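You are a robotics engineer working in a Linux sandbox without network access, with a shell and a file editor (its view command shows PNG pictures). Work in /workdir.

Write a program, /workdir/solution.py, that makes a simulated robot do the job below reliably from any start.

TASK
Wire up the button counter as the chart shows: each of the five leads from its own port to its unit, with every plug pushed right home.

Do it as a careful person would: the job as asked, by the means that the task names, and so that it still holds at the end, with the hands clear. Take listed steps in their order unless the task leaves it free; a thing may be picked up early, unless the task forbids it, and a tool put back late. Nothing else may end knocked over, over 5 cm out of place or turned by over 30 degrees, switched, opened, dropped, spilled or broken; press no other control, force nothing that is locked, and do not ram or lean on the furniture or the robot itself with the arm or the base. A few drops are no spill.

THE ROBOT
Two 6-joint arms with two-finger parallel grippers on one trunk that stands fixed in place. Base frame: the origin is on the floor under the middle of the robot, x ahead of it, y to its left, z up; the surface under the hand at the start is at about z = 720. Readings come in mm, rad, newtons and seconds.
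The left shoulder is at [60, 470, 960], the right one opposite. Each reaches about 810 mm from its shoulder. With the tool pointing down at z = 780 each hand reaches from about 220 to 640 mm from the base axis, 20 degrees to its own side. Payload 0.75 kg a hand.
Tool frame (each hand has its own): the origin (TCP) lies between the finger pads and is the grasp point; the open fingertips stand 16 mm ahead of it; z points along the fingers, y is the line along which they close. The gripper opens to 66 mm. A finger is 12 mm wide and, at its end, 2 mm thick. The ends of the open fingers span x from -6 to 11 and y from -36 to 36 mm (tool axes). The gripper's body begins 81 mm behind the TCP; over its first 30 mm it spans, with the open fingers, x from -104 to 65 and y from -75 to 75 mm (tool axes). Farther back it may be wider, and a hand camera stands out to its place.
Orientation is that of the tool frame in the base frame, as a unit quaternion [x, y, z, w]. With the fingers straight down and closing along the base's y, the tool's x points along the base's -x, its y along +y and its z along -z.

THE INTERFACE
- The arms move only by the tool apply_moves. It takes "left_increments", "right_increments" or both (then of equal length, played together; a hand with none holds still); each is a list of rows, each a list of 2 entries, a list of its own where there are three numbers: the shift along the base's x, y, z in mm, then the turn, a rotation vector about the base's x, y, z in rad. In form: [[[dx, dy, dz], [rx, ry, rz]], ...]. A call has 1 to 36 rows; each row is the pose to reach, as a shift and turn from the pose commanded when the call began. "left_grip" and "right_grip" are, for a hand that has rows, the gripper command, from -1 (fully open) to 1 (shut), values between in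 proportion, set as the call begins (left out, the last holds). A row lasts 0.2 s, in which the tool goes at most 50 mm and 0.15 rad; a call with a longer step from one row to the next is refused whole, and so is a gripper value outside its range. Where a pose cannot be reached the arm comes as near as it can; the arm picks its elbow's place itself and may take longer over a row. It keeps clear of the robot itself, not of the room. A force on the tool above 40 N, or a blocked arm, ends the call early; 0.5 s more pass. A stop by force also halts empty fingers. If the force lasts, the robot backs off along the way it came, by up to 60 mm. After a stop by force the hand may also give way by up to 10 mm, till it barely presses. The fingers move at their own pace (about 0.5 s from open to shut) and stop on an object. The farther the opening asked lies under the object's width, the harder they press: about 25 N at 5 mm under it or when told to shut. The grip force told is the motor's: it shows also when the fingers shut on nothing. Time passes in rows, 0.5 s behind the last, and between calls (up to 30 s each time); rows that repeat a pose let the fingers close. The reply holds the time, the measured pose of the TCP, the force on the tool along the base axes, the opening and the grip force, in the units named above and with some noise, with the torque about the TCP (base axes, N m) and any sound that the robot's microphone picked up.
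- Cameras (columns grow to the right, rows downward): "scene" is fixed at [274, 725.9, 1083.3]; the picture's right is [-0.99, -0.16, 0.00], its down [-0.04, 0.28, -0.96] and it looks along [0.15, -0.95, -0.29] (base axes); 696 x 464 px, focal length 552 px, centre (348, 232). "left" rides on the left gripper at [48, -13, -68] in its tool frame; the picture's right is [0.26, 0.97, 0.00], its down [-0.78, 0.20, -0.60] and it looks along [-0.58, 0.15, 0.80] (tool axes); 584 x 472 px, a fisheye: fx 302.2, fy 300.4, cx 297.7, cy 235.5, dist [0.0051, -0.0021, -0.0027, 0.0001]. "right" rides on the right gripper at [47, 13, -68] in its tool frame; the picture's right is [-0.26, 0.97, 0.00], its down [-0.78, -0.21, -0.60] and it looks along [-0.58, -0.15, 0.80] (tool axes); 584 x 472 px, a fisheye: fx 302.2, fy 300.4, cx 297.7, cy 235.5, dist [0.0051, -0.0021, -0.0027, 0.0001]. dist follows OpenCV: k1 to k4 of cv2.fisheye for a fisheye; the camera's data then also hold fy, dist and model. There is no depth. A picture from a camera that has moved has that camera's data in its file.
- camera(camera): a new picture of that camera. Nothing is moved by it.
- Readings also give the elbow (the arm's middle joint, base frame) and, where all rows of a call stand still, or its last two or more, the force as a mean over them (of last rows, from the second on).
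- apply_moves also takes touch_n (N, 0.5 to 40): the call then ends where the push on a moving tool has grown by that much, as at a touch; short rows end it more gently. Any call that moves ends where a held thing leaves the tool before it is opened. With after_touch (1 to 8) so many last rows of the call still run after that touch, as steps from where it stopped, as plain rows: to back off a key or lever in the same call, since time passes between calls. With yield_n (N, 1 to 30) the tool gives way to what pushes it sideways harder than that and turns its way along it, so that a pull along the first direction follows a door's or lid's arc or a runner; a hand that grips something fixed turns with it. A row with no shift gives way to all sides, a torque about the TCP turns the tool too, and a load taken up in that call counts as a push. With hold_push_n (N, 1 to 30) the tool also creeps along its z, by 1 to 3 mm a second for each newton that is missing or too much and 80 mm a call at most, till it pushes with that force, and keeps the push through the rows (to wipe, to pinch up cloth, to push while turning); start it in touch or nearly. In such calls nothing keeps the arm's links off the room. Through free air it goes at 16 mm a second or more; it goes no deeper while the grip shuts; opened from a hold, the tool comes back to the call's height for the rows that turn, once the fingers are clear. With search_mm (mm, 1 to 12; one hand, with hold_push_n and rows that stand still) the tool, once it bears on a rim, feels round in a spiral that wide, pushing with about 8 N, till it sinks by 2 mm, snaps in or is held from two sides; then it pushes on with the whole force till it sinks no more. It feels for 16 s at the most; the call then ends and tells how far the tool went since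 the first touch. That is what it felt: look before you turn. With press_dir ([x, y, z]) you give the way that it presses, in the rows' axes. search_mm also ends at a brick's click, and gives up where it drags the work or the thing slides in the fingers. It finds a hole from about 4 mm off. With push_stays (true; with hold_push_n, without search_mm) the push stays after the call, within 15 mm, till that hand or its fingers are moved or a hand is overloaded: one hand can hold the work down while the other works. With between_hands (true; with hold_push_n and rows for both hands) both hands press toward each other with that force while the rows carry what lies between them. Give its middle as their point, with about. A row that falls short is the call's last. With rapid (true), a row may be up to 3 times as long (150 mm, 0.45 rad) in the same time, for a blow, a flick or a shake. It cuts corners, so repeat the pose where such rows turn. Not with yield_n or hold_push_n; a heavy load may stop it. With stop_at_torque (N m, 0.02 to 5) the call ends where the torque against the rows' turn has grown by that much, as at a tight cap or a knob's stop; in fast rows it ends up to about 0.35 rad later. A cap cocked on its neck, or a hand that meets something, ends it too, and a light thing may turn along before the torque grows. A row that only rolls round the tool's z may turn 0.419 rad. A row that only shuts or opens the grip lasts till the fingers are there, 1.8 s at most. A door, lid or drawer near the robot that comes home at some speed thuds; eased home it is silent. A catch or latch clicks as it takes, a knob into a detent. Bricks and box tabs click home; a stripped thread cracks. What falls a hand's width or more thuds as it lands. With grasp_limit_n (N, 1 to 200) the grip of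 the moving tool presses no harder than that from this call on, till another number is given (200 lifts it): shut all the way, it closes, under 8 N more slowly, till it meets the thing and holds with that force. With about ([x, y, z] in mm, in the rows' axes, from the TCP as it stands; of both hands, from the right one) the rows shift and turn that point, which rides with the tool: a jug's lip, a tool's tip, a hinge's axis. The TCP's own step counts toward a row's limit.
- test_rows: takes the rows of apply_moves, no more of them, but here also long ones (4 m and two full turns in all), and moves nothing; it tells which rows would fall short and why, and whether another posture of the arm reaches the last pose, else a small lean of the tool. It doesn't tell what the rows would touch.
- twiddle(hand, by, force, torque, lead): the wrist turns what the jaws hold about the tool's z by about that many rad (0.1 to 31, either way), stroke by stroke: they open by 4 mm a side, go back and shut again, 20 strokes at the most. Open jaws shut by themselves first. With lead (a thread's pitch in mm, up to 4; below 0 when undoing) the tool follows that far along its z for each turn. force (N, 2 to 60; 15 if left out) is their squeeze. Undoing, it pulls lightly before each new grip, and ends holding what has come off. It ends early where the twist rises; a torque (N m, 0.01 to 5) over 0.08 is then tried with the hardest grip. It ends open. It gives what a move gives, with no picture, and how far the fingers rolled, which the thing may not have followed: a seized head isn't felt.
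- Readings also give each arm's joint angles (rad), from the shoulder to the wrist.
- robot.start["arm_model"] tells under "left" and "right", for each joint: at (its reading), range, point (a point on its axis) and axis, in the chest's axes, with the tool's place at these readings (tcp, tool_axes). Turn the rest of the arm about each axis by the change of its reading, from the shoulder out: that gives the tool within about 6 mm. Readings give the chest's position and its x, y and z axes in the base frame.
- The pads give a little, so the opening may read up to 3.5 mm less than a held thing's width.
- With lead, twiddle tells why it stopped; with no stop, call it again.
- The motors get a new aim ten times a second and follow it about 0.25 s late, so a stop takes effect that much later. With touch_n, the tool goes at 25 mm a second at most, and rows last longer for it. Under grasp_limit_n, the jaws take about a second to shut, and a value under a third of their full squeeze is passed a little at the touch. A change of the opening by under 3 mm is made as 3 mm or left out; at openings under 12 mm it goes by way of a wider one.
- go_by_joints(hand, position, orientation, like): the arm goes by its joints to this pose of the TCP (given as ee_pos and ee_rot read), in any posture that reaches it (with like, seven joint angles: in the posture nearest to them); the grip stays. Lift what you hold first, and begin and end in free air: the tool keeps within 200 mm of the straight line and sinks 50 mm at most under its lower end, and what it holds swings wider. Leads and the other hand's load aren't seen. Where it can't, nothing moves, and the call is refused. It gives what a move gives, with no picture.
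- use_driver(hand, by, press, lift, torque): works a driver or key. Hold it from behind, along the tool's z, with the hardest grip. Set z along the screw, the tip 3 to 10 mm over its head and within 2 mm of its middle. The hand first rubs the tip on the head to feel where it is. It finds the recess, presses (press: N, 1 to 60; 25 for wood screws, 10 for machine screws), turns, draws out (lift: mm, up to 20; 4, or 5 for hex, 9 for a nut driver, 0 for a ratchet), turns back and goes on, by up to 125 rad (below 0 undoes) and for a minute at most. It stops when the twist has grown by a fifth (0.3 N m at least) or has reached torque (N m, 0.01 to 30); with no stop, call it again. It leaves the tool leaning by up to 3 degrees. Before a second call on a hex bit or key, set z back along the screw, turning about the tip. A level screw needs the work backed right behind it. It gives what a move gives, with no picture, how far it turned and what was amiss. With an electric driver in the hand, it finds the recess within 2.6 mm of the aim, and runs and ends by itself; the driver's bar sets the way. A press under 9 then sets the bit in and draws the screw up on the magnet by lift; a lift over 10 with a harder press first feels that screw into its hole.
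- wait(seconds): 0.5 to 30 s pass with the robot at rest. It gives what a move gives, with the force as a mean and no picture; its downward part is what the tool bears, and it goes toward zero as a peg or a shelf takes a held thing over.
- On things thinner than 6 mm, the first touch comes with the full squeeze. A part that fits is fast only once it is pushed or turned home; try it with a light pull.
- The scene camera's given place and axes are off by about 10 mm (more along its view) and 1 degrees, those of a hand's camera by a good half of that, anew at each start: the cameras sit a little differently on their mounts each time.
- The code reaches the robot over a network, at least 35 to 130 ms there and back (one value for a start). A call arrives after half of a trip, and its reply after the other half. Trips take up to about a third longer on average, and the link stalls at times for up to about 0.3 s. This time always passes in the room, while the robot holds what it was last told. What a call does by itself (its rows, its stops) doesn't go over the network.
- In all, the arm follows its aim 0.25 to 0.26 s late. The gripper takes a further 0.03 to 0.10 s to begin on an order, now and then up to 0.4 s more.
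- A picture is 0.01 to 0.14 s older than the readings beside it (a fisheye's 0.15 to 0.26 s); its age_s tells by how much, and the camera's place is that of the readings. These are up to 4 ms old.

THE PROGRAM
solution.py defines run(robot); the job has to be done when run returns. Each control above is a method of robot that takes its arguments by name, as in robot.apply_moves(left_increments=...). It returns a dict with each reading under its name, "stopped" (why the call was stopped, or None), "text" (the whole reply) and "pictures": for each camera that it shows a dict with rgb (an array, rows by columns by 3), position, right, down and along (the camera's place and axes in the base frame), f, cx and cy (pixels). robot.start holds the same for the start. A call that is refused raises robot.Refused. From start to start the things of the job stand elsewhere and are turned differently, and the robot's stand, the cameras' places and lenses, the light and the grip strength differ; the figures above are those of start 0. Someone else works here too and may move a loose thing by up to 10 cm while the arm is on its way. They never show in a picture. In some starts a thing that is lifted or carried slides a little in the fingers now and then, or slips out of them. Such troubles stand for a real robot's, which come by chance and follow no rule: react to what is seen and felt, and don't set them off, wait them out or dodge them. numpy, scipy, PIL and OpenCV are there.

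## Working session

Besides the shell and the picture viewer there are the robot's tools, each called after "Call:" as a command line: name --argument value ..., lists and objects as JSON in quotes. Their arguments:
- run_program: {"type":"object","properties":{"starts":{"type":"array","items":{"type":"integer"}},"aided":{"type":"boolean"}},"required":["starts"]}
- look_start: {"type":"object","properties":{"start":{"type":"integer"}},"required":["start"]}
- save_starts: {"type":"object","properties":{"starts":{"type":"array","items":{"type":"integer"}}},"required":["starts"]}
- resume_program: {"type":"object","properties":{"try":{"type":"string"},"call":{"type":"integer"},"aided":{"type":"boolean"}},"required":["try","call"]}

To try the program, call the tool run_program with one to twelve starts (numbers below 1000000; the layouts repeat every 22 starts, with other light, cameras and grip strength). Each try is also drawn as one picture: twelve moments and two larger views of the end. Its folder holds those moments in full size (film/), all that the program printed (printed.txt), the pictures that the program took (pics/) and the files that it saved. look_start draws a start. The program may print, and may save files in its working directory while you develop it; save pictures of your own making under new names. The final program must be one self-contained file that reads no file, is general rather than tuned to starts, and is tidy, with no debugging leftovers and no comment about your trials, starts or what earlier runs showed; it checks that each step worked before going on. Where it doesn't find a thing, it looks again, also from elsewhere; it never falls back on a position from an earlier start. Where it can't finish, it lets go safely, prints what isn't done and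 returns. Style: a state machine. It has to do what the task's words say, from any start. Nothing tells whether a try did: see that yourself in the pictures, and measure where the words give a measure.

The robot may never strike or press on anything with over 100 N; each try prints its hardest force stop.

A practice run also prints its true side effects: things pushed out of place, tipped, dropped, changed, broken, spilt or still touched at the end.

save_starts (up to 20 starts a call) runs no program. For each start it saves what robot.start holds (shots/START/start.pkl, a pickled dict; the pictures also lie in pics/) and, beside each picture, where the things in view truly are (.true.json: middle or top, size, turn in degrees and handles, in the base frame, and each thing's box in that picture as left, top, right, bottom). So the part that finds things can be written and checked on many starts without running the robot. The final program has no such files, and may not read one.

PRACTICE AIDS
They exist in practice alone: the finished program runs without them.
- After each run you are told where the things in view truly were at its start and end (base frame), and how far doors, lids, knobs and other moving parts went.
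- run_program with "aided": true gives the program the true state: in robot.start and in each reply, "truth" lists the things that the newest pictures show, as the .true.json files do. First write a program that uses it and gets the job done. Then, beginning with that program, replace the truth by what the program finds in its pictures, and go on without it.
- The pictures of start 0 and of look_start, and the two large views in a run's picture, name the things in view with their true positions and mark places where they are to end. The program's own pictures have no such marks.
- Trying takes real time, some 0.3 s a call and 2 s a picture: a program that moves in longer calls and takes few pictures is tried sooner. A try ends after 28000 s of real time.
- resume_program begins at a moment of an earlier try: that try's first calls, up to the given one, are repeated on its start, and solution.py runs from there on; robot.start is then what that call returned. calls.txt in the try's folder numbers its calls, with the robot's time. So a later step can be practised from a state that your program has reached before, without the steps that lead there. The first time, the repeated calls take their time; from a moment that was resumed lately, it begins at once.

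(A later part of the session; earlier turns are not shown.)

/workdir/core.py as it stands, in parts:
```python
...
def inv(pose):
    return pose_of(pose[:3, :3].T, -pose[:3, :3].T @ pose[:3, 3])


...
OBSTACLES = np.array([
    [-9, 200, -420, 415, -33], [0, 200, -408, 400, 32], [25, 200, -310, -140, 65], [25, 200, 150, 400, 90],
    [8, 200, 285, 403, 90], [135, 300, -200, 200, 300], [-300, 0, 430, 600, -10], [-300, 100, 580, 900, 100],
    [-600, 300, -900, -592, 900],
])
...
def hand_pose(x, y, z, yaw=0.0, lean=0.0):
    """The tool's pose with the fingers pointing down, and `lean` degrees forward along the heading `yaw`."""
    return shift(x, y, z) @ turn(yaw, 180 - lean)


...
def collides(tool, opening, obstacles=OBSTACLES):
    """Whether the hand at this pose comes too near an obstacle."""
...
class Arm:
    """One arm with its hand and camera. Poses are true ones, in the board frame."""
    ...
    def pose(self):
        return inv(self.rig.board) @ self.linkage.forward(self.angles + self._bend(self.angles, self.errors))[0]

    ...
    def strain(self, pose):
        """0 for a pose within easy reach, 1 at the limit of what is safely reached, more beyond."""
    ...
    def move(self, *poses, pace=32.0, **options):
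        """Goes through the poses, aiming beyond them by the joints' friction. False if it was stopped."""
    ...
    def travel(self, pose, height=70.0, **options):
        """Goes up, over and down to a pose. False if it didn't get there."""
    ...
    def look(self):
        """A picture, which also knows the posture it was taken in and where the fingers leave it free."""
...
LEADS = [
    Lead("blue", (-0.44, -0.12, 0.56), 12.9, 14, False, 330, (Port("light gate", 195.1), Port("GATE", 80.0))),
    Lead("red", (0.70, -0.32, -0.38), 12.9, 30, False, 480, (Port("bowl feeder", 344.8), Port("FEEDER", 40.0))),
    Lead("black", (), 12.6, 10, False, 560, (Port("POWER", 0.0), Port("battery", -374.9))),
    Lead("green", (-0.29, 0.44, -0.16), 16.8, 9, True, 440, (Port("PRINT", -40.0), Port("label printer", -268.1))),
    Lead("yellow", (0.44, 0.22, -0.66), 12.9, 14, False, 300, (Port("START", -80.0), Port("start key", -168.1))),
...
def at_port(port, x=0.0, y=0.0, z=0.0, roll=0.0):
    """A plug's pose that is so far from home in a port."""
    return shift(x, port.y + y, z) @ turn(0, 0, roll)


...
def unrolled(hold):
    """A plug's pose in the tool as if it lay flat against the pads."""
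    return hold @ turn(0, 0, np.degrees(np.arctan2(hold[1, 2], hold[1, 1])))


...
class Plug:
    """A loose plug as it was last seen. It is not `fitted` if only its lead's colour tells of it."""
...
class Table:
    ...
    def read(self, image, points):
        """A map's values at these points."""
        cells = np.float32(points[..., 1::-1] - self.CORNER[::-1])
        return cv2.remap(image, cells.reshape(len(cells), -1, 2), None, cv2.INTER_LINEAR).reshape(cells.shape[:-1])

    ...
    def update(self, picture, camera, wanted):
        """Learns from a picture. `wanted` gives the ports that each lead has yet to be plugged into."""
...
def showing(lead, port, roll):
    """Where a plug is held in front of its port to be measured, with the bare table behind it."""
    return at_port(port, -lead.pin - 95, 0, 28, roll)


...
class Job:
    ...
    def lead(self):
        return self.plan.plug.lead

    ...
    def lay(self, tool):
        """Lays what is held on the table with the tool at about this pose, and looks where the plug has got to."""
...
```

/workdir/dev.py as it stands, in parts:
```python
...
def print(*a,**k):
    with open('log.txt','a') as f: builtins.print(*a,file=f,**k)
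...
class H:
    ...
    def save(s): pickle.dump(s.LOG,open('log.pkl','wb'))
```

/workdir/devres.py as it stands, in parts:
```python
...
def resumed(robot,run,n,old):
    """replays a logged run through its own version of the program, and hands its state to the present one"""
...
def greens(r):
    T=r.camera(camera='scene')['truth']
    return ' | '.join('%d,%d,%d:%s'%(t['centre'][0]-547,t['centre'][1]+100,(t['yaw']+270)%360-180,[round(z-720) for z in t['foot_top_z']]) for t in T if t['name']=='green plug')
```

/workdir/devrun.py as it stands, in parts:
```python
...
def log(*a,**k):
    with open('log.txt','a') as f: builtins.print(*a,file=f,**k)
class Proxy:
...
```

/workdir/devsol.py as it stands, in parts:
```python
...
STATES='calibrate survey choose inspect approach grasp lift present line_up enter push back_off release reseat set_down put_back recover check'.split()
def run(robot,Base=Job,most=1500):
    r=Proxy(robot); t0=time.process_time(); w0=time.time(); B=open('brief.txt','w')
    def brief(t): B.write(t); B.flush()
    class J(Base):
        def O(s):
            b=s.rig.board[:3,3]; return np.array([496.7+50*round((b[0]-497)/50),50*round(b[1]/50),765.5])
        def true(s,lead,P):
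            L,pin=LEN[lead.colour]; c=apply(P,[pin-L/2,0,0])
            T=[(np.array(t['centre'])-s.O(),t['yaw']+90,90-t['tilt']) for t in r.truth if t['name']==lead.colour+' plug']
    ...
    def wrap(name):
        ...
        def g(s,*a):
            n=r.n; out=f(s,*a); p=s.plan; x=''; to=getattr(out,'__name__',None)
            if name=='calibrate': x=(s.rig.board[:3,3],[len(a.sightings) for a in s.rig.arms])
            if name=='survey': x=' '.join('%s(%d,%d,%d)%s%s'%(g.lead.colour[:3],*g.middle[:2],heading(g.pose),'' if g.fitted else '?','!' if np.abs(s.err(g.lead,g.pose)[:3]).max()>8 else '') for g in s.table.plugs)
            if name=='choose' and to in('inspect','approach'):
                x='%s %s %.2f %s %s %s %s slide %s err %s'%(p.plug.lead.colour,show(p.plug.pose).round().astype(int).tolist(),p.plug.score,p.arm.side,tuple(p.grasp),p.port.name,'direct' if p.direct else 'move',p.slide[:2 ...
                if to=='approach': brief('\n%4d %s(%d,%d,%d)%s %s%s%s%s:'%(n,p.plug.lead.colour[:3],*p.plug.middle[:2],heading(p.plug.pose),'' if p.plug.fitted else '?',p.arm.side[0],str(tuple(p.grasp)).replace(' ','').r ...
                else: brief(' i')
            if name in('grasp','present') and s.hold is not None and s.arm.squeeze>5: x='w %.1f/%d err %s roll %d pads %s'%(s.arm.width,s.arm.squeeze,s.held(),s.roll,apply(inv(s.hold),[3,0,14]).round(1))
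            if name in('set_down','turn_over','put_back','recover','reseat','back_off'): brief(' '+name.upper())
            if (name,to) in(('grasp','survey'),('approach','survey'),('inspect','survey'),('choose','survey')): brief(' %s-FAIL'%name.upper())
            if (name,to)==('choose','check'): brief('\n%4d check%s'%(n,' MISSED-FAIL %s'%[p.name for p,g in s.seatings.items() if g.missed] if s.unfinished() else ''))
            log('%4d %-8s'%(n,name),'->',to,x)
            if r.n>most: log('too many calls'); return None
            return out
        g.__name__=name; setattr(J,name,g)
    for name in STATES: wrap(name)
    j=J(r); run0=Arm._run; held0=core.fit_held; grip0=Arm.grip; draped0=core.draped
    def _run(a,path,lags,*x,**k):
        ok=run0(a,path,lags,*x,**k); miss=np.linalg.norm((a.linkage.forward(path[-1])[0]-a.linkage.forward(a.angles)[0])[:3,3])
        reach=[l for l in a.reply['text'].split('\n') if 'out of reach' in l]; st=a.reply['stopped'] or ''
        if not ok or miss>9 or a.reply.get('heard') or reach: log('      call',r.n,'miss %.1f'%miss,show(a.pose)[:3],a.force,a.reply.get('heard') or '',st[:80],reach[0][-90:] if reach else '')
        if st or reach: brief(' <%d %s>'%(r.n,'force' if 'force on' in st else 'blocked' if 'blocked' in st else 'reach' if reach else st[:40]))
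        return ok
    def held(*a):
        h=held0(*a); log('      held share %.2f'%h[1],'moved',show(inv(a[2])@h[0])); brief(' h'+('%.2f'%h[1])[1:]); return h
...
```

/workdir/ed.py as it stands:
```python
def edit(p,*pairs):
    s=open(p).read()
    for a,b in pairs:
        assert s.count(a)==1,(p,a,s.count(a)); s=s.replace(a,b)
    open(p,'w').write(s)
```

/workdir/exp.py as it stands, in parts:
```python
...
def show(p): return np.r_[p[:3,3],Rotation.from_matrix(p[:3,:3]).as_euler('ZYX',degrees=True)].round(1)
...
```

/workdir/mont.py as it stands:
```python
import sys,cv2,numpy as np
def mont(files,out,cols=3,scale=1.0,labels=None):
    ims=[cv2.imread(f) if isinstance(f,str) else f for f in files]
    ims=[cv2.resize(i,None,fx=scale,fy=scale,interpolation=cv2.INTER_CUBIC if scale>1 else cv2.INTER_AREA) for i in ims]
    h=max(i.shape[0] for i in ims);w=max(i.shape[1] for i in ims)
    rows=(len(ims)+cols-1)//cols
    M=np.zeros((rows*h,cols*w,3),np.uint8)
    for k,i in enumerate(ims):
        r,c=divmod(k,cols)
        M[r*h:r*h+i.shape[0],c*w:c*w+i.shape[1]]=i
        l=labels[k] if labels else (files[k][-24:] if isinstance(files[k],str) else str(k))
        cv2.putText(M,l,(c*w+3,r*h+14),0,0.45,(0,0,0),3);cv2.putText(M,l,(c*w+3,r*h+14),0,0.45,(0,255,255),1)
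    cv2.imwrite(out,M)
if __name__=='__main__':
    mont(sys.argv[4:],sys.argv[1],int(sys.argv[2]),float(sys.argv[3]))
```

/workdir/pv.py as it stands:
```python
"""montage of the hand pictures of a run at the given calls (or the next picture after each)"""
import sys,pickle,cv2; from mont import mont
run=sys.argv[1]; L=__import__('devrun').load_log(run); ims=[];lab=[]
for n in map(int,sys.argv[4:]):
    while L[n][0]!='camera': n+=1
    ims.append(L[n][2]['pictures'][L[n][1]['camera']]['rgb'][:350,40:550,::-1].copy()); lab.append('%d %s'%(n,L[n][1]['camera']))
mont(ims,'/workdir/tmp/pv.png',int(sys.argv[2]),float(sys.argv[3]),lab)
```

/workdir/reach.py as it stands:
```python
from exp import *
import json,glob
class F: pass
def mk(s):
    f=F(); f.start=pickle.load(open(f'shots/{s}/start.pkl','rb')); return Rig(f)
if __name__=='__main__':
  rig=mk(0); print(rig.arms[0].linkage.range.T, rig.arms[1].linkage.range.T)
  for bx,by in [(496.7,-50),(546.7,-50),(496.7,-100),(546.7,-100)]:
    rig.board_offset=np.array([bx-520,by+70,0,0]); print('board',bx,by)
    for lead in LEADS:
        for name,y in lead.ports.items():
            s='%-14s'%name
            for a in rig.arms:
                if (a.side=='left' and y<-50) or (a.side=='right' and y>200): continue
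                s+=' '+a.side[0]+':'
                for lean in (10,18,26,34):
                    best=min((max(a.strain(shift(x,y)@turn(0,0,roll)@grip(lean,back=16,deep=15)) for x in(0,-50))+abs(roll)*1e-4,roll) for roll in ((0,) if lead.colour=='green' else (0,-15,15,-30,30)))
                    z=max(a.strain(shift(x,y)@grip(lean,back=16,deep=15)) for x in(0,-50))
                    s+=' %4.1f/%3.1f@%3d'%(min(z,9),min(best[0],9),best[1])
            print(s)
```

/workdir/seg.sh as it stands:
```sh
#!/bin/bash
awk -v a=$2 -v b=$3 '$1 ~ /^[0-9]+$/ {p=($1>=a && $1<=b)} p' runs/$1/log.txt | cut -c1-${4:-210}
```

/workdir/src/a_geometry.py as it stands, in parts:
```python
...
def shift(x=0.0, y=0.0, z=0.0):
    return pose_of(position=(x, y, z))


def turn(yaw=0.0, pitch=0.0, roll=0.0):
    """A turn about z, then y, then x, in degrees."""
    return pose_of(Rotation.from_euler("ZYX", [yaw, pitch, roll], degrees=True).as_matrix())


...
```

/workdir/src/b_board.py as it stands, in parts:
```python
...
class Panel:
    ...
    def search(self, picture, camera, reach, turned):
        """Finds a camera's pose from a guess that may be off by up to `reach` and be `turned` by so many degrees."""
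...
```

View /workdir/tmp/pv.png

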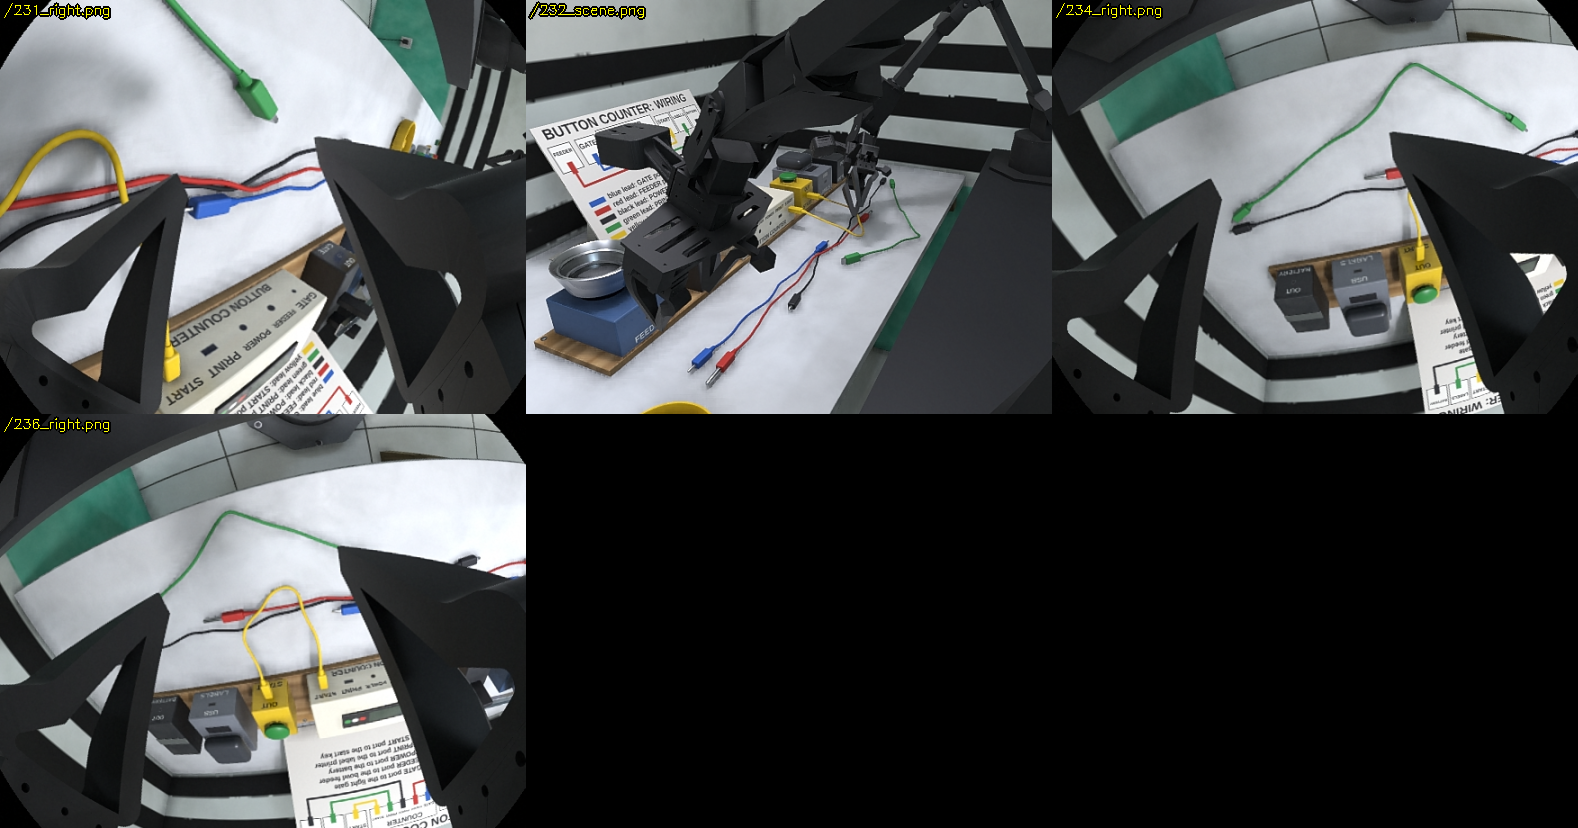

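Call:
resume_program --try "036_start271" --call 195 --aided true

```text
start 271: the program ran to its end; ended at 471 s after 131 calls; force stops 2, the hardest at 52 N; side effects: none; picture: runs/043_start271/film.png
truly, at the start (base frame, mm): blue lead middle [447.0, 65.0, 722.0]; blue plug middle [451.0, 251.0, 726.0], turned -1.0 degrees; blue plug middle [443.0, -121.0, 726.0], turned 178.0 degrees; red lead middle [423.0, -22.0, 723.0]; red plug middle [416.0, 251.0, 726.0], turned 3.0 degrees; red plug middle [408.0, -295.0, 726.0], turned 177.0 degrees; black lead middle [427.0, -228.0, 722.0]; black plug middle [398.0, 73.0, 726.0], turned 5.0 degrees; black plug middle [444.0, -530.0, 726.0], turned -176.0 degrees; green lead middle [465.0, -183.0, 723.0]; green plug middle [507.0, 56.0, 726.0], turned -7.0 degrees; green plug middle [423.0, -422.0, 726.0], turned 166.0 degrees; yellow lead middle [501.0, -230.0, 723.0]; yellow plug middle [475.0, -56.0, 727.0], turned 14.0 degrees; yellow plug middle [516.0, -405.0, 726.0], turned -174.0 degrees; new sieve middle [387.0, 390.0, 733.0], turned -90.0 degrees
truly, at the end (base frame, mm): blue lead middle [447.0, 65.0, 722.0]; blue plug middle [451.0, 251.0, 726.0], turned -1.0 degrees; blue plug middle [439.0, -121.0, 726.0], turned 176.0 degrees; red lead middle [423.0, -22.0, 723.0]; red plug middle [416.0, 251.0, 726.0], turned 3.0 degrees; red plug middle [408.0, -295.0, 726.0], turned 177.0 degrees; black lead middle [427.0, -228.0, 722.0]; black plug middle [398.0, 73.0, 726.0], turned 7.0 degrees; black plug middle [447.0, -530.0, 726.0], turned -176.0 degrees; green lead middle [325.0, -302.0, 728.0]; green plug middle [335.0, -87.0, 728.0], turned -47.0 degrees; green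 plug middle [415.0, -518.0, 728.0], turned -132.0 degrees; yellow lead middle [439.0, -223.0, 746.0]; yellow plug middle [533.0, -180.0, 766.0], turned -90.0 degrees; yellow plug middle [533.0, -268.0, 766.0], turned -90.0 degrees; new sieve middle [387.0, 390.0, 733.0], turned -90.0 degrees
```

```bash
cd /workdir && cat runs/043_start271/log.txt
```

```text
start -185,4,45:[0, 17] | -132,-415,-39:[0, 17]
trail [[-160.0, 44.0], [-183.0, 12.0], [-204.0, -22.0], [-223.0, -56.0], [-244.0, -90.0], [-266.0, -124.0], [-281.0, -159.0], [-284.0, -199.0], [-287.0, -239.0]]
trail [[-110.0, -461.0], [-126.0, -425.0], [-142.0, -388.0], [-157.0, -351.0], [-176.0, -316.0], [-195.0, -281.0], [-211.0, -244.0], [-230.0, -209.0], [-257.0, -179.0]]
plan -2.3661528423996723 Grasp(back=194, lean=4, roll=0, flip=180, clear=-0.3) [-279.4 -143.5  -39.5   66.7    0.     0. ] [-177.3   20.1  -39.3   53.9   -0.4    0.7]
grasp
survey 26.9
   10 0 strain 0.1 [1.6 2.7 4.2] 26.9 -191,4,37:[0, 17]
   35 0 strain 0.0 [0.5 1.2 1.5] 26.9 -191,4,37:[0, 17]
   35 30 strain 0.0 [0.6 0.7 1.4] 26.9 -191,4,37:[0, 17]
   35 50 strain 0.0 [-0.7  0.3 -0.2] 26.9 -191,4,37:[0, 17]
   35 70 strain 0.7 [1.7 0.5 4.3] 26.9 -191,4,37:[0, 17]
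collides 90 10.373891243598226
   35 50 strain 0.0 [-0.   0.6 -2.1] 26.9 -191,4,37:[0, 17]
   8 50 strain 0.1 [1.3 0.1 4.4] 25.5 -191,4,37:[0, 17]
open 13.3 -191,4,37:[0, 17]
away 38 -191,4,37:[0, 17] | -132,-415,-39:[0, 17]
trail [[-159.0, 37.0], [-186.0, 8.0], [-212.0, -22.0], [-235.0, -55.0], [-256.0, -89.0], [-273.0, -125.0], [-276.0, -162.0], [-247.0, -189.0], [-222.0, -220.0]]
trail [[-109.0, -460.0], [-127.0, -424.0], [-142.0, -387.0], [-158.0, -351.0], [-176.0, -315.0], [-195.0, -280.0], [-210.0, -243.0], [-230.0, -208.0], [-257.0, -179.0]]
plan 45.776545857858295 Grasp(back=182, lean=4, roll=0, flip=0, clear=-0.3) [-199.9 -268.9  -39.5  -66.     0.     0. ] [-122.3 -433.   -39.7  -64.1   -0.9   -0.7]
grasp
survey 26.7
   10 0 strain 0.4 [3.  2.1 2.1] 26.7 -191,4,36:[0, 17] | -132,-415,-39:[0, 17]
   35 0 strain 0.1 [1.8 1.5 1.8] 26.7 -191,4,36:[0, 17] | -132,-415,-39:[0, 17]
   35 30 strain 0.0 [1.5 1.2 2.5] 26.7 -191,4,36:[0, 17] | -132,-415,-39:[0, 17]
   35 50 strain 0.1 [1.2 0.3 1.7] 26.7 -191,4,36:[0, 17] | -132,-415,-39:[0, 17]
collides 70 0.8865929211653771
collides 90 53.248639435183435
   35 50 strain 0.1 [ 0.5 -0.8  0. ] 26.7 -191,4,36:[0, 17] | -132,-415,-39:[0, 17]
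   8 50 strain 0.3 [1.  0.3 4.4] 25.5 -191,4,36:[0, 17] | -132,-415,-39:[0, 17]
open 13.6 -191,4,36:[0, 17] | -132,-415,-39:[0, 17]
away 84 -191,4,36:[0, 17] | -132,-415,-39:[0, 17]
trail [[-108.0, -460.0], [-126.0, -424.0], [-142.0, -388.0], [-157.0, -351.0], [-176.0, -316.0], [-195.0, -280.0], [-211.0, -243.0], [-230.0, -208.0], [-257.0, -179.0]]
trail [[-160.0, 45.0], [-185.0, 14.0], [-209.0, -18.0], [-233.0, -51.0], [-254.0, -85.0], [-271.0, -121.0], [-282.0, -159.0], [-284.0, -199.0], [-285.0, -239.0]]
plan -2.5692536976567255 Grasp(back=194, lean=4, roll=0, flip=180, clear=-0.3) [-280.4 -142.8  -39.5   72.2    0.     0. ] [-179.1   21.4  -41.3   51.5    3.6    2.8]
grasp
lift 2.3
   10 0 strain 0.1 [ 1.7  0.8 -4.2] 2.1 -199,3,41:[0, 17]
   35 0 strain 0.0 [ 1.  -1.2 -0.6] 2.1 -205,2,135:[-1, 22]
   35 30 strain 0.0 [-1.3 -1.9 -1.9] 2.1 -210,3,136:[-1, 21]
   35 50 strain 0.0 [ 0.2 -1.9 -2.4] 2.1 -211,5,136:[0, 19]
   35 70 strain 0.6 [ 1.2 -1.2  4.7] 2.1 -211,5,137:[-1, 21]
collides 90 5.703103499872878
   35 50 strain 0.0 [ 0.2 -1.4 -5.3] 2.1 -212,6,138:[0, 17]
   8 50 strain 0.1 [-0.9 -0.  -1.1] 2.1 -212,11,46:[0, 17]
open 13.1 -212,13,43:[0, 17]
away 130 -212,13,43:[0, 17] | -132,-418,-42:[0, 17]
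```

```bash
cd /workdir && cat > xbend.py <<'E'
import sys; sys.path.insert(0,'/workdir')
from devres import *
from exp import show
def trial(robot,way,yaw,pull=0,tip=48):
    r=Proxy(robot); j,_=resumed(r,'036_start271',205,'core_036'); a=j.arm; lead=j.lead
    log('start',way,yaw,greens(r),a.width)
    hold=unrolled(j.hold); P=j.lifted@j.hold; P=Plug(lead,P).lying; log(show(P),show(a.pose@hold))
    def tool(z,yw,roll): return shift(z=z)@P@shift(-50)@turn(yw)@shift(50+pull*abs(yw/yaw))@turn(0,0,way*roll)@inv(hold)
    for z,yw,roll in ((55,0,70),(25,0,60),(25,yaw/2,60),(25,yaw,60),(25,yaw,tip)):
        t=tool(z,yw,roll)
        if collides(t,12) or a.strain(t)>1.3: log('skip',z,yw,roll,a.strain(t)); continue
        a.move(t); log('  ',z,yw,roll,'strain %.1f'%a.strain(t),(a.pose[:3,3]-t[:3,3]).round(1),a.width,greens(r))
    j.hold=hold@turn(0,0,-way*tip); j.lay(tool(0,yaw,tip)); log('laid',greens(r)); 
    a.travel(hand_pose(-290,-100,210,0,0),opening=66); a.look(); log('away',greens(r))
    r.save()
E
printf "import sys; sys.path.insert(0,'/workdir')\nfrom xbend import *\ndef run(robot): trial(robot,1,-95)\n" > solution.py
```

```text
(no output)
```

Call:
resume_program --try "036_start271" --call 205 --aided true

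```text
start 271: the program ran to its end; ended at 343 s after 15 calls; force stops 0; side effects: none; picture: runs/044_start271/film.png
truly, at the start (base frame, mm): blue lead middle [447.0, 65.0, 722.0]; blue plug middle [451.0, 251.0, 726.0], turned -1.0 degrees; blue plug middle [443.0, -121.0, 726.0], turned 178.0 degrees; red lead middle [423.0, -22.0, 723.0]; red plug middle [416.0, 251.0, 726.0], turned 3.0 degrees; red plug middle [408.0, -295.0, 726.0], turned 177.0 degrees; black lead middle [427.0, -228.0, 722.0]; black plug middle [398.0, 73.0, 726.0], turned 5.0 degrees; black plug middle [444.0, -530.0, 726.0], turned -176.0 degrees; green lead middle [465.0, -183.0, 723.0]; green plug middle [507.0, 56.0, 726.0], turned -7.0 degrees; green plug middle [423.0, -422.0, 726.0], turned 166.0 degrees; yellow lead middle [501.0, -230.0, 723.0]; yellow plug middle [475.0, -56.0, 727.0], turned 14.0 degrees; yellow plug middle [516.0, -405.0, 726.0], turned -174.0 degrees; new sieve middle [387.0, 390.0, 733.0], turned -90.0 degrees
truly, at the end (base frame, mm): blue lead middle [447.0, 65.0, 722.0]; blue plug middle [451.0, 251.0, 726.0], turned -1.0 degrees; blue plug middle [439.0, -121.0, 726.0], turned 176.0 degrees; red lead middle [423.0, -22.0, 723.0]; red plug middle [416.0, 251.0, 726.0], turned 3.0 degrees; red plug middle [408.0, -295.0, 726.0], turned 177.0 degrees; black lead middle [427.0, -228.0, 722.0]; black plug middle [398.0, 73.0, 726.0], turned 7.0 degrees; black plug middle [447.0, -530.0, 726.0], turned -176.0 degrees; green lead middle [270.0, -516.0, 718.0]; green plug middle [295.0, -369.0, 731.0], turned 84.0 degrees; green plug middle [433.0, -574.0, 728.0], turned 114.0 degrees; yellow lead middle [438.0, -223.0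, 746.0]; yellow plug middle [533.0, -180.0, 766.0], turned -90.0 degrees; yellow plug middle [533.0, -268.0, 766.0], turned -90.0 degrees; new sieve middle [387.0, 390.0, 733.0], turned -90.0 degrees
```

```bash
cd /workdir && cat runs/044_start271/log.txt; cat > lastpics.py <<'E'
from mont import mont
import glob,cv2,sys
fs=[]
for d in sys.argv[2:]: fs+=sorted(glob.glob('runs/%s*/pics/*_[rl]*.png'%d))[-int(sys.argv[1]):]
mont([cv2.imread(f)[:360,40:550] for f in fs],'/workdir/tmp/pv.png',min(3,len(fs)),0.9,[f[5:8]+f[-14:] for f in fs])
E
python lastpics.py 2 044
```

```text
start 1 -95 -185,4,-75:[0, 17] | -132,-415,-39:[0, 17] 10.8
[-164.6 -299.5  -39.5  -63.1    0.     0. ] [-175.1   17.1  -39.5   54.3    0.     0. ]
skip 55 0 70 inf
skip 25 0 60 inf
skip 25 -47.5 60 inf
   25 -95 60 strain 0.0 [-0.2 -0.3 -2. ] 10.8 -220,-262,-163:[18, 38] | -115,-473,-170:[0, 17]
   25 -95 48 strain 0.0 [-1.4 -1.3 -1. ] 10.8 -221,-263,-164:[19, 42]
laid -252,-269,174:[-2, 25] | -114,-474,-156:[0, 17]
away -252,-269,174:[-2, 25] | -114,-474,-156:[0, 17]
```

View /workdir/tmp/pv.png

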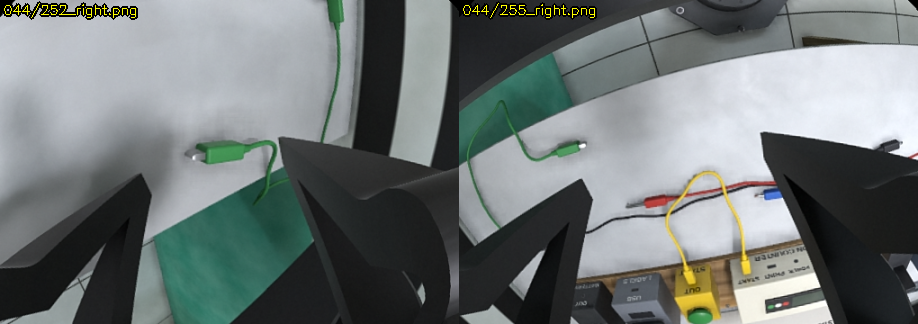

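```bash
cd /workdir && sed -i 's/P=j.lifted@j.hold;/j.lifted=a.pose; P=a.pose@j.hold;/' xbend.py && sed -i 's/((55,0,70),/((8,0,0),(55,0,0),(55,0,70),/' xbend.py
```

```text
(no output)
```

Call:
resume_program --try "036_start271" --call 205 --aided true

```text
start 271: the program ran to its end; ended at 347 s after 19 calls; force stops 0; side effects: none; picture: runs/045_start271/film.png
truly, at the start (base frame, mm): blue lead middle [447.0, 65.0, 722.0]; blue plug middle [451.0, 251.0, 726.0], turned -1.0 degrees; blue plug middle [443.0, -121.0, 726.0], turned 178.0 degrees; red lead middle [423.0, -22.0, 723.0]; red plug middle [416.0, 251.0, 726.0], turned 3.0 degrees; red plug middle [408.0, -295.0, 726.0], turned 177.0 degrees; black lead middle [427.0, -228.0, 722.0]; black plug middle [398.0, 73.0, 726.0], turned 5.0 degrees; black plug middle [444.0, -530.0, 726.0], turned -176.0 degrees; green lead middle [465.0, -183.0, 723.0]; green plug middle [507.0, 56.0, 726.0], turned -7.0 degrees; green plug middle [423.0, -422.0, 726.0], turned 166.0 degrees; yellow lead middle [501.0, -230.0, 723.0]; yellow plug middle [475.0, -56.0, 727.0], turned 14.0 degrees; yellow plug middle [516.0, -405.0, 726.0], turned -174.0 degrees; new sieve middle [387.0, 390.0, 733.0], turned -90.0 degrees
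truly, at the end (base frame, mm): blue lead middle [447.0, 65.0, 722.0]; blue plug middle [451.0, 251.0, 726.0], turned -1.0 degrees; blue plug middle [439.0, -121.0, 726.0], turned 176.0 degrees; red lead middle [388.0, -52.0, 723.0]; red plug middle [417.0, 219.0, 726.0], turned -2.0 degrees; red plug middle [399.0, -315.0, 726.0], turned -154.0 degrees; black lead middle [402.0, -264.0, 722.0]; black plug middle [395.0, 32.0, 726.0], turned -10.0 degrees; black plug middle [449.0, -559.0, 726.0], turned 180.0 degrees; green lead middle [307.0, -304.0, 730.0]; green plug middle [374.0, -146.0, 734.0], turned -77.0 degrees; green plug middle [408.0, -499.0, 728.0], turned -111.0 degrees; yellow lead middle [439.0, -226.0, 744.0]; yellow plug middle [533.0, -180.0, 766.0], turned -90.0 degrees; yellow plug middle [533.0, -268.0, 766.0], turned -90.0 degrees; new sieve middle [387.0, 390.0, 733.0], turned -90.0 degrees
```

```bash
cd /workdir && cat runs/045_start271/log.txt; printf "import sys; sys.path.insert(0,'/workdir')\nfrom xbend import *\ndef run(robot): trial(robot,-1,-95)\n" > solution.py
```

```text
start 1 -95 -185,4,-74:[0, 17] | -132,-415,-39:[0, 17] 10.8
[-175.1   17.1  -39.5   54.3    0.     0. ] [-175.1   17.1  -39.5   54.3    0.     0. ]
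   8 0 0 strain 0.0 [-0.3 -0.9 -2.1] 10.8 -185,3,-177:[6, 23] | -132,-415,-33:[0, 17]
   55 0 0 strain 0.0 [-0.7  0.3 -0.8] 10.8 -186,4,124:[54, 71] | -132,-415,96:[0, 17]
skip 55 0 70 0.6656464557037727
   25 0 60 strain 0.6 [-0.8 -0.2  0.8] 10.8 -181,0,54:[22, 41] | -132,-415,-52:[0, 17]
   25 -47.5 60 strain 1.1 [0.6 0.6 0.4] 10.8 -169,-23,7:[22, 41]
skip 25 -95 60 inf
skip 25 -95 48 inf
laid -173,-46,13:[3, 24] | -139,-399,-21:[0, 17]
away -173,-46,13:[3, 24] | -139,-399,-21:[0, 17]
```

Call:
resume_program --try "036_start271" --call 205 --aided true

```text
start 271: the program ran to its end; ended at 333 s after 11 calls; force stops 0; side effects: none; picture: runs/046_start271/film.png
truly, at the start (base frame, mm): blue lead middle [447.0, 65.0, 722.0]; blue plug middle [451.0, 251.0, 726.0], turned -1.0 degrees; blue plug middle [443.0, -121.0, 726.0], turned 178.0 degrees; red lead middle [423.0, -22.0, 723.0]; red plug middle [416.0, 251.0, 726.0], turned 3.0 degrees; red plug middle [408.0, -295.0, 726.0], turned 177.0 degrees; black lead middle [427.0, -228.0, 722.0]; black plug middle [398.0, 73.0, 726.0], turned 5.0 degrees; black plug middle [444.0, -530.0, 726.0], turned -176.0 degrees; green lead middle [465.0, -183.0, 723.0]; green plug middle [507.0, 56.0, 726.0], turned -7.0 degrees; green plug middle [423.0, -422.0, 726.0], turned 166.0 degrees; yellow lead middle [501.0, -230.0, 723.0]; yellow plug middle [475.0, -56.0, 727.0], turned 14.0 degrees; yellow plug middle [516.0, -405.0, 726.0], turned -174.0 degrees; new sieve middle [387.0, 390.0, 733.0], turned -90.0 degrees
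truly, at the end (base frame, mm): blue lead middle [449.0, 65.0, 722.0]; blue plug middle [451.0, 251.0, 726.0], turned -1.0 degrees; blue plug middle [461.0, -120.0, 726.0], turned -171.0 degrees; red lead middle [423.0, -22.0, 723.0]; red plug middle [416.0, 251.0, 726.0], turned 3.0 degrees; red plug middle [408.0, -295.0, 726.0], turned 177.0 degrees; black lead middle [427.0, -228.0, 722.0]; black plug middle [398.0, 73.0, 726.0], turned 7.0 degrees; black plug middle [447.0, -530.0, 726.0], turned -176.0 degrees; green lead middle [296.0, -237.0, 725.0]; green plug middle [404.0, -128.0, 732.0], turned -145.0 degrees; green plug middle [383.0, -427.0, 728.0], turned -89.0 degrees; yellow lead middle [438.0, -223.0, 746.0]; yellow plug middle [533.0, -180.0, 766.0], turned -90.0 degrees; yellow plug middle [533.0, -268.0, 766.0], turned -90.0 degrees; new sieve middle [387.0, 390.0, 733.0], turned -90.0 degrees
```

```bash
cd /workdir && cat runs/046_start271/log.txt; python lastpics.py 2 045 046
```

```text
start -1 -95 -185,4,-74:[0, 17] | -132,-415,-39:[0, 17] 10.8
[-175.1   17.1  -39.5   54.3    0.     0. ] [-175.1   17.1  -39.5   54.3    0.     0. ]
   8 0 0 strain 0.0 [-0.1 -0.9 -2.4] 10.8 -185,3,-177:[5, 23] | -132,-415,-33:[0, 17]
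   55 0 0 strain 0.0 [-0.8  0.1 -0.1] 10.8 -186,4,130:[55, 72] | -132,-415,97:[0, 17]
skip 55 0 70 inf
skip 25 0 60 inf
skip 25 -47.5 60 66.40788438263438
skip 25 -95 60 2.02768039928466
skip 25 -95 48 1.3858354723328195
laid -166,-28,139:[89, 111] | -173,-333,116:[0, 12]
away -143,-28,-55:[2, 22] | -164,-327,1:[0, 17]
```

View /workdir/tmp/pv.png

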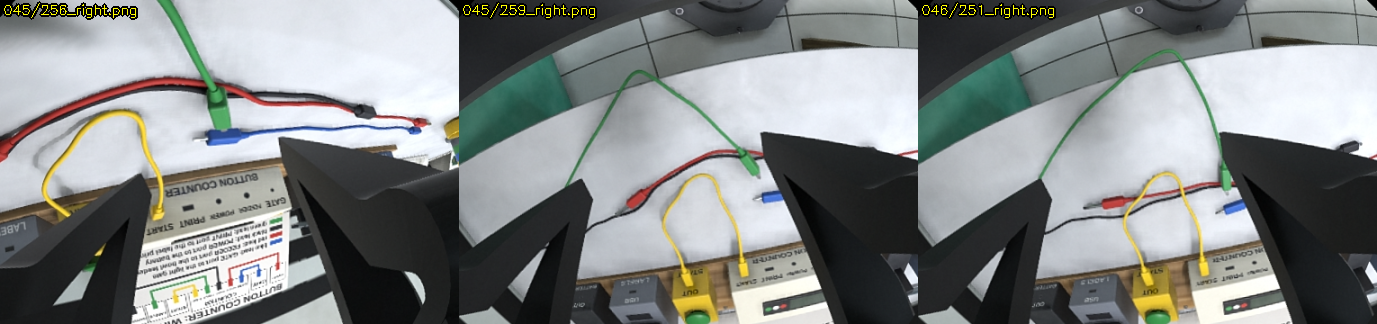

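```bash
cd /workdir && python - <<'E'
import glob,re
tot=0
for d in sorted(glob.glob('runs/0[23]*_start*')):
    try: t=open(d+'/brief.txt').read()
    except: continue
    s=int(d.split('start')[1]); out=[]; tot+=1
    for l in t.split('\n'):
        m=re.match(r' *(\d+) gre\(([^)]*)\)\?? ([rl])\(([^)]*)\)(s\d+)?(.*?):(.*)',l)
        if m:
            back=int(m[4].split(',')[0]); w=re.search(r'w(\d+\.\d)',m[7]); w=float(w[1]) if w else -1
            tag='C%d'%back if back>32 else 'S' if 10<w<11.5 else 'D' if w>17 else 'f' if w>14 else 'x'
            tag+=('^' if 'SET_DOWN' in m[7] and tag[0] in 'f' else '')+('!' if 'PUT_BACK' in m[7] else '')+('*' if '*' in m[7] else '')
            out.append(tag)
    if any(o[0] in 'CSD' for o in out): print(d[5:],'L%d'%(s%22),' '.join(out)[:150])
print(tot)
E
```

```text
025_start10 L10 C86 f^ f* f! C50 f*
025_start2 L2 f* C62 f*
026_start10 L10 f* f^ C110! C122 f*
026_start16 L16 f* C98 C62 f*
026_start18 L18 f* f^ D D D D D D D D D D D D D D D D D C50! S S C50! C50 S! x x C170 x
026_start21 L21 C50 f* f*
027_start10 L10 f* C86 f*
027_start20 L20 f* x x x C230! C230 C62 f*
027_start4 L4 f! C230 C86 f* C182 f^ f*
027_start8 L8 f* C50 f*
031_start117 L7 C182 D D C62 f* S S S S f*
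031_start122 L12 x x f* C110 f*
031_start128 L18 f* C74 f*
031_start61 L17 f* C62 f*
033_start227 L7 C182 f* C86! f*
036_start249 L7 C182 C74 f* f*
036_start252 L10 f* C62 f*
036_start271 L7 C182 S S S S S S S S S S S S S S S S S S S S S S S S S S S S S f* S f*
036_start293 L7 C182 C74 C50 S S S S S S S S S S S S S S S S S S S S S S S S S S S S S S S S! S S S S S S S x! D D f* C62 f*
43
```

```bash
cd /workdir && cat > tboot.py <<'E'
from devres import *
j,_=resumed(None,'036_start271',205,'core_036'); lead=LEADS[3]
seated=lambda ys:np.vstack([OBSTACLES]+[[-44,0,y-7,y+7,6] for y in ys])
for dx,dy in ((0,0),(-50,50),(-50,-50),(0,-50),(0,50)):
  j.rig.board_offset[:2]=[547-520+dx,-100+70+dy]
  print('board',dx,dy)
  for port in lead.ports:
    for a in j.rig.arms:
      for way in (1,-1):
        row=[]
        for lean in (4,15,26,37):
            ok=''
            for r2 in (50,60,70):
                T=at_port(port)@shift(-39)@turn(0,0,way*r2)@turn(0,180-lean)@shift(z=-13)
                S=showing(lead,port,0)@inv(at_port(port))@T
                s=max(a.strain(T),a.strain(S)-0.3)
                ok+=('c' if collides(T,6) else 's' if s>1 else 'n' if collides(T,6,seated([0,-80,-168,-375])) else '+')
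            row.append(ok)
        if any('+' in x or 'n' in x for x in row): print('  ',port.name,a.side,way,row)
E
python tboot.py
```

```text
board 0 0
   label printer right 1 ['ncc', 'nnc', '+++', 'sss']
   label printer right -1 ['ccc', 'ccc', '++c', '+++']
board -50 50
   PRINT left -1 ['ncc', 'ssc', 'ssc', 'sss']
   label printer right 1 ['ncc', 'nnc', '+++', 'sss']
   label printer right -1 ['ccc', 'ccc', '++c', '+ss']
board -50 -50
   PRINT right -1 ['scc', 'nsc', 'nsc', 'nss']
   label printer right 1 ['ncc', 'nnc', '+++', '+ss']
   label printer right -1 ['ccc', 'ccc', '++c', '+ss']
board 0 -50
   PRINT right -1 ['scc', 'ssc', 'ssc', 'nss']
   label printer right 1 ['ncc', 'nnc', '+++', '+++']
   label printer right -1 ['ccc', 'ccc', '++c', '+++']
board 0 50
   label printer right 1 ['ncc', 'nnc', '+++', 'sss']
   label printer right -1 ['ccc', 'ccc', '++c', '+++']
```

```bash
cd /workdir && python - <<'E'
from ed import edit
edit('devsol.py',
("def run(robot,Base=Job,most=1500):","def run(robot,Base=Job,most=1500,resume=None,until=None):"),
("            if r.n>most: log('too many calls'); return None\n","            if r.n>most: log('too many calls'); return None\n            if until and until(s,name,to): log('until'); s.finish=lambda:None; return None\n"),
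("    j=J(r); run0=Arm._run;","    j=J(r)\n    if resume:\n        import devres; old,first=devres.resumed(r,*resume); j.__dict__.update(old.__dict__); j.calibrate=getattr(j,first); r.n=resume[1]; most+=r.n\n    run0=Arm._run;"))
E
grep -n "gre(" runs/036_start293/brief.txt | cut -c1-120 | head -20; ./seg.sh 036_start293 200 420 | grep 'survey   ->' | grep -o '^ *[0-9]* [a-z_]* *->\|gre([^)]*)' | tr '\n' ' '
```

```text
3:  70 gre(-39,156,82)? r(182,18,0,0,-0.3)s109 move: w2.5 SET_DOWN i INSPECT-FAIL i
6: 168 gre(-138,-147,-54) r(74,18,0,0,-0.3) move: w2.2 SET_DOWN i
7: 192 gre(-163,-159,-52) r(50,18,0,0,-0.3) move: w1.9 SET_DOWN
8: 212 gre(-186,-203,-68) r(15,18)>PRINT: w10.8 SET_DOWN
9: 231 gre(-192,15,39) r(15,11)>PRINT: w10.8 SET_DOWN i
10: 252 gre(-162,-3,29) r(15,11)>PRINT: w10.8 SET_DOWN
11: 271 gre(-200,51,42) r(15,18)>PRINT: w10.8 SET_DOWN i
12: 293 gre(-73,-20,-2) r(15,18)>PRINT: w10.8 SET_DOWN
13: 318 gre(-204,146,67) r(15,18)>PRINT: w10.8 SET_DOWN i
14: 339 gre(-201,-186,-60) r(15,18)>PRINT: w10.8 SET_DOWN
15: 358 gre(-203,88,43) r(15,18)>PRINT: w10.8 SET_DOWN i
16: 380 gre(-226,-224,-71) r(15,18)>PRINT: w10.8 SET_DOWN
17: 399 gre(-204,-17,30) r(15,11)>PRINT: w10.8 SET_DOWN i
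18: 420 gre(-180,-42,27) r(15,11)>PRINT: w10.8 SET_DOWN
19: 439 gre(-224,30,41) r(15,11)>PRINT: w10.8 SET_DOWN i
20: 460 gre(-194,-59,19) r(15,11)>PRINT: w10.8 SET_DOWN
21: 479 gre(-221,-33,34) r(15,11)>PRINT: w10.8 SET_DOWN i
22: 500 gre(-197,-100,20) r(15,18,-10,0,0.7)>PRINT: w10.8 SET_DOWN
23: 519 gre(-184,-73,31) r(15,11)>PRINT: w10.8 SET_DOWN i
24: 541 gre(-68,0,8) r(15,18)>PRINT: w10.8 SET_DOWN
 210 survey   -> gre(-142,-262,-94) gre(-186,-203,-68)  229 survey   -> gre(-192,15,39) gre(-137,-264,-91)  248 survey   -> gre(-138,-264,-91) gre(-162,-3,29)  269 survey   -> gre(-200,51,42) gre(-137,-267,-88)  289 survey   -> gre(-72,-20,-1) gre(-137,-262,-86)  310 survey   -> gre(-204,146,67) gre(-146,-251,-87)  335 survey   -> gre(-200,-185,-60) gre(-142,-253,-90)  356 survey   -> gre(-203,88,43) gre(-143,-251,-81)  376 survey   -> gre(-226,-220,-71) gre(-136,-246,-84)  397 survey   -> gre(-204,-17,30) gre(-137,-252,-86)  416 survey   -> gre(-181,-43,27) gre(-135,-250,-85) 
```

```bash
cd /workdir && cat tplan.py | head -60; ./seg.sh 036_start271 0 66 | grep -v '   F ' | cut -c1-250 | head -30; ls shots | tr '\n' ' '; cat lay.py | head -40
```

```text
import sys,json,glob,time
from reach import *
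for s in map(int,sys.argv[1:]):
    rig=mk(s); t=json.load(open(glob.glob(f'shots/{s}/**/*scene*.true.json',recursive=True)[0])); t=t if isinstance(t,list) else t['things']
    O=np.array([546.7 if max(x['centre'][0] for x in t)>480 else 496.7,-50,765.5]); rig.board_offset=np.r_[O[:2]-[520,-70],0,0]
    tb=Table(); W={l:list(l.ports) for l in LEADS}; pl=Planner(rig.arms,tb,W)
    for l in LEADS:
        for P in plugs(t,O,l.colour):
            tb.plugs=[Plug(l,P,2)]; t0=time.time(); p=pl.choose(rig.arms[0]); t1=time.time()
            x=''
            if p and not p.port: x=show(pl.place(p,inv(p.grasp.tool(p.plug))@P))[:4]
            print(s,l.colour,show(P)[:4],p and (p.arm.side,tuple(p.grasp),p.port and p.port.name),x,'%.1f %.1f'%(t1-t0,time.time()-t1))
   0 calibrate -> survey (array([541.09, -97.21, 762.99]), [6, 6])
  26 survey   -> choose blu(-98,348,87) blu(-103,-19,-91) red(-137,-184,-92) red(-133,340,92) bla(-149,172,94) bla(-101,-430,-85) gre(-40,156,82) gre(-123,-324,-108) yel(-30,-303,-83) yel(-70,42,106)
  33 choose   -> inspect yellow [-29, -319, -41, -83, 2, 0] 1.92 right (15, 18, 15, 0, 0.7) start key direct slide [-2. 20.] err [0.4, -0.4, -0.8, 0.9, 1.7]
  33 inspect  -> choose 
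  35 choose   -> approach yellow [-29, -320, -40, -83, 0, 2] 1.96 right (15, 18, 15, 0, 0.7) start key direct slide [-2. 20.] err [0.4, -0.7, -0.6, 0.7, -0.5]
  35 approach -> grasp 
      shut 12.0 33.3
  38 grasp    -> lift w 12.0/33 err [ 1.4  0.6 -1.7  1.2  1.9] roll 0 pads [-18.6   0.    2.4]
  42 lift     -> present 
      held share 0.78 moved [ 0.2 -0.6  1.3 -0.5 -3.   0. ]
  46 present  -> line_up w 12.0/33 err [ 0.9 -0.2 -1.   0.6 -1.2] roll 0 pads [-18.6   0.5   2. ]
  48 line_up  -> enter 
  58 enter    -> push 
      call 61 miss 5.1 [ -18.9 -168.6   16.1] [-1.9  3.  -5.3] snap  
  60 push     -> release 
      gap start key -0.1 0.4 true [-0.3 -0.1 -0.5  0.  -1. ]
  62 release  -> survey 
0 1 10 11 12 13 14 15 16 17 18 19 2 20 21 22 23 24 25 26 27 28 29 3 30 31 32 33 34 35 36 37 38 39 4 5 6 61 7 8 9 from exp import *
from mont import mont
ims=[]
for s in range(22):
    st=pickle.load(open(f'shots/{s}/start.pkl','rb')); out=None
    X,Y=np.meshgrid(np.arange(620,160,-3.),np.arange(640,-660,-3.),indexing='ij'); P=np.stack([X,Y,0*X+722],-1)
    for side in('right','left'):
        p=Picture(st['pictures'][side]); u=p.project(apply(inv(p.read_pose),P)); im=p.sample(u,p.rgb)*p.shows(u)[...,None]
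        out=im if out is None else np.where(((Y>-60)&(im.mean(2)>0))[...,None],im,out)
    ims.append(np.ascontiguousarray(out.astype(np.uint8)[...,::-1]))
mont(ims,'tmp/m.png',4,1.05)
```

```bash
cd /workdir && python pv.py 036_start271 2 1.5 27 30 33 67
```

```text
(no output)
```

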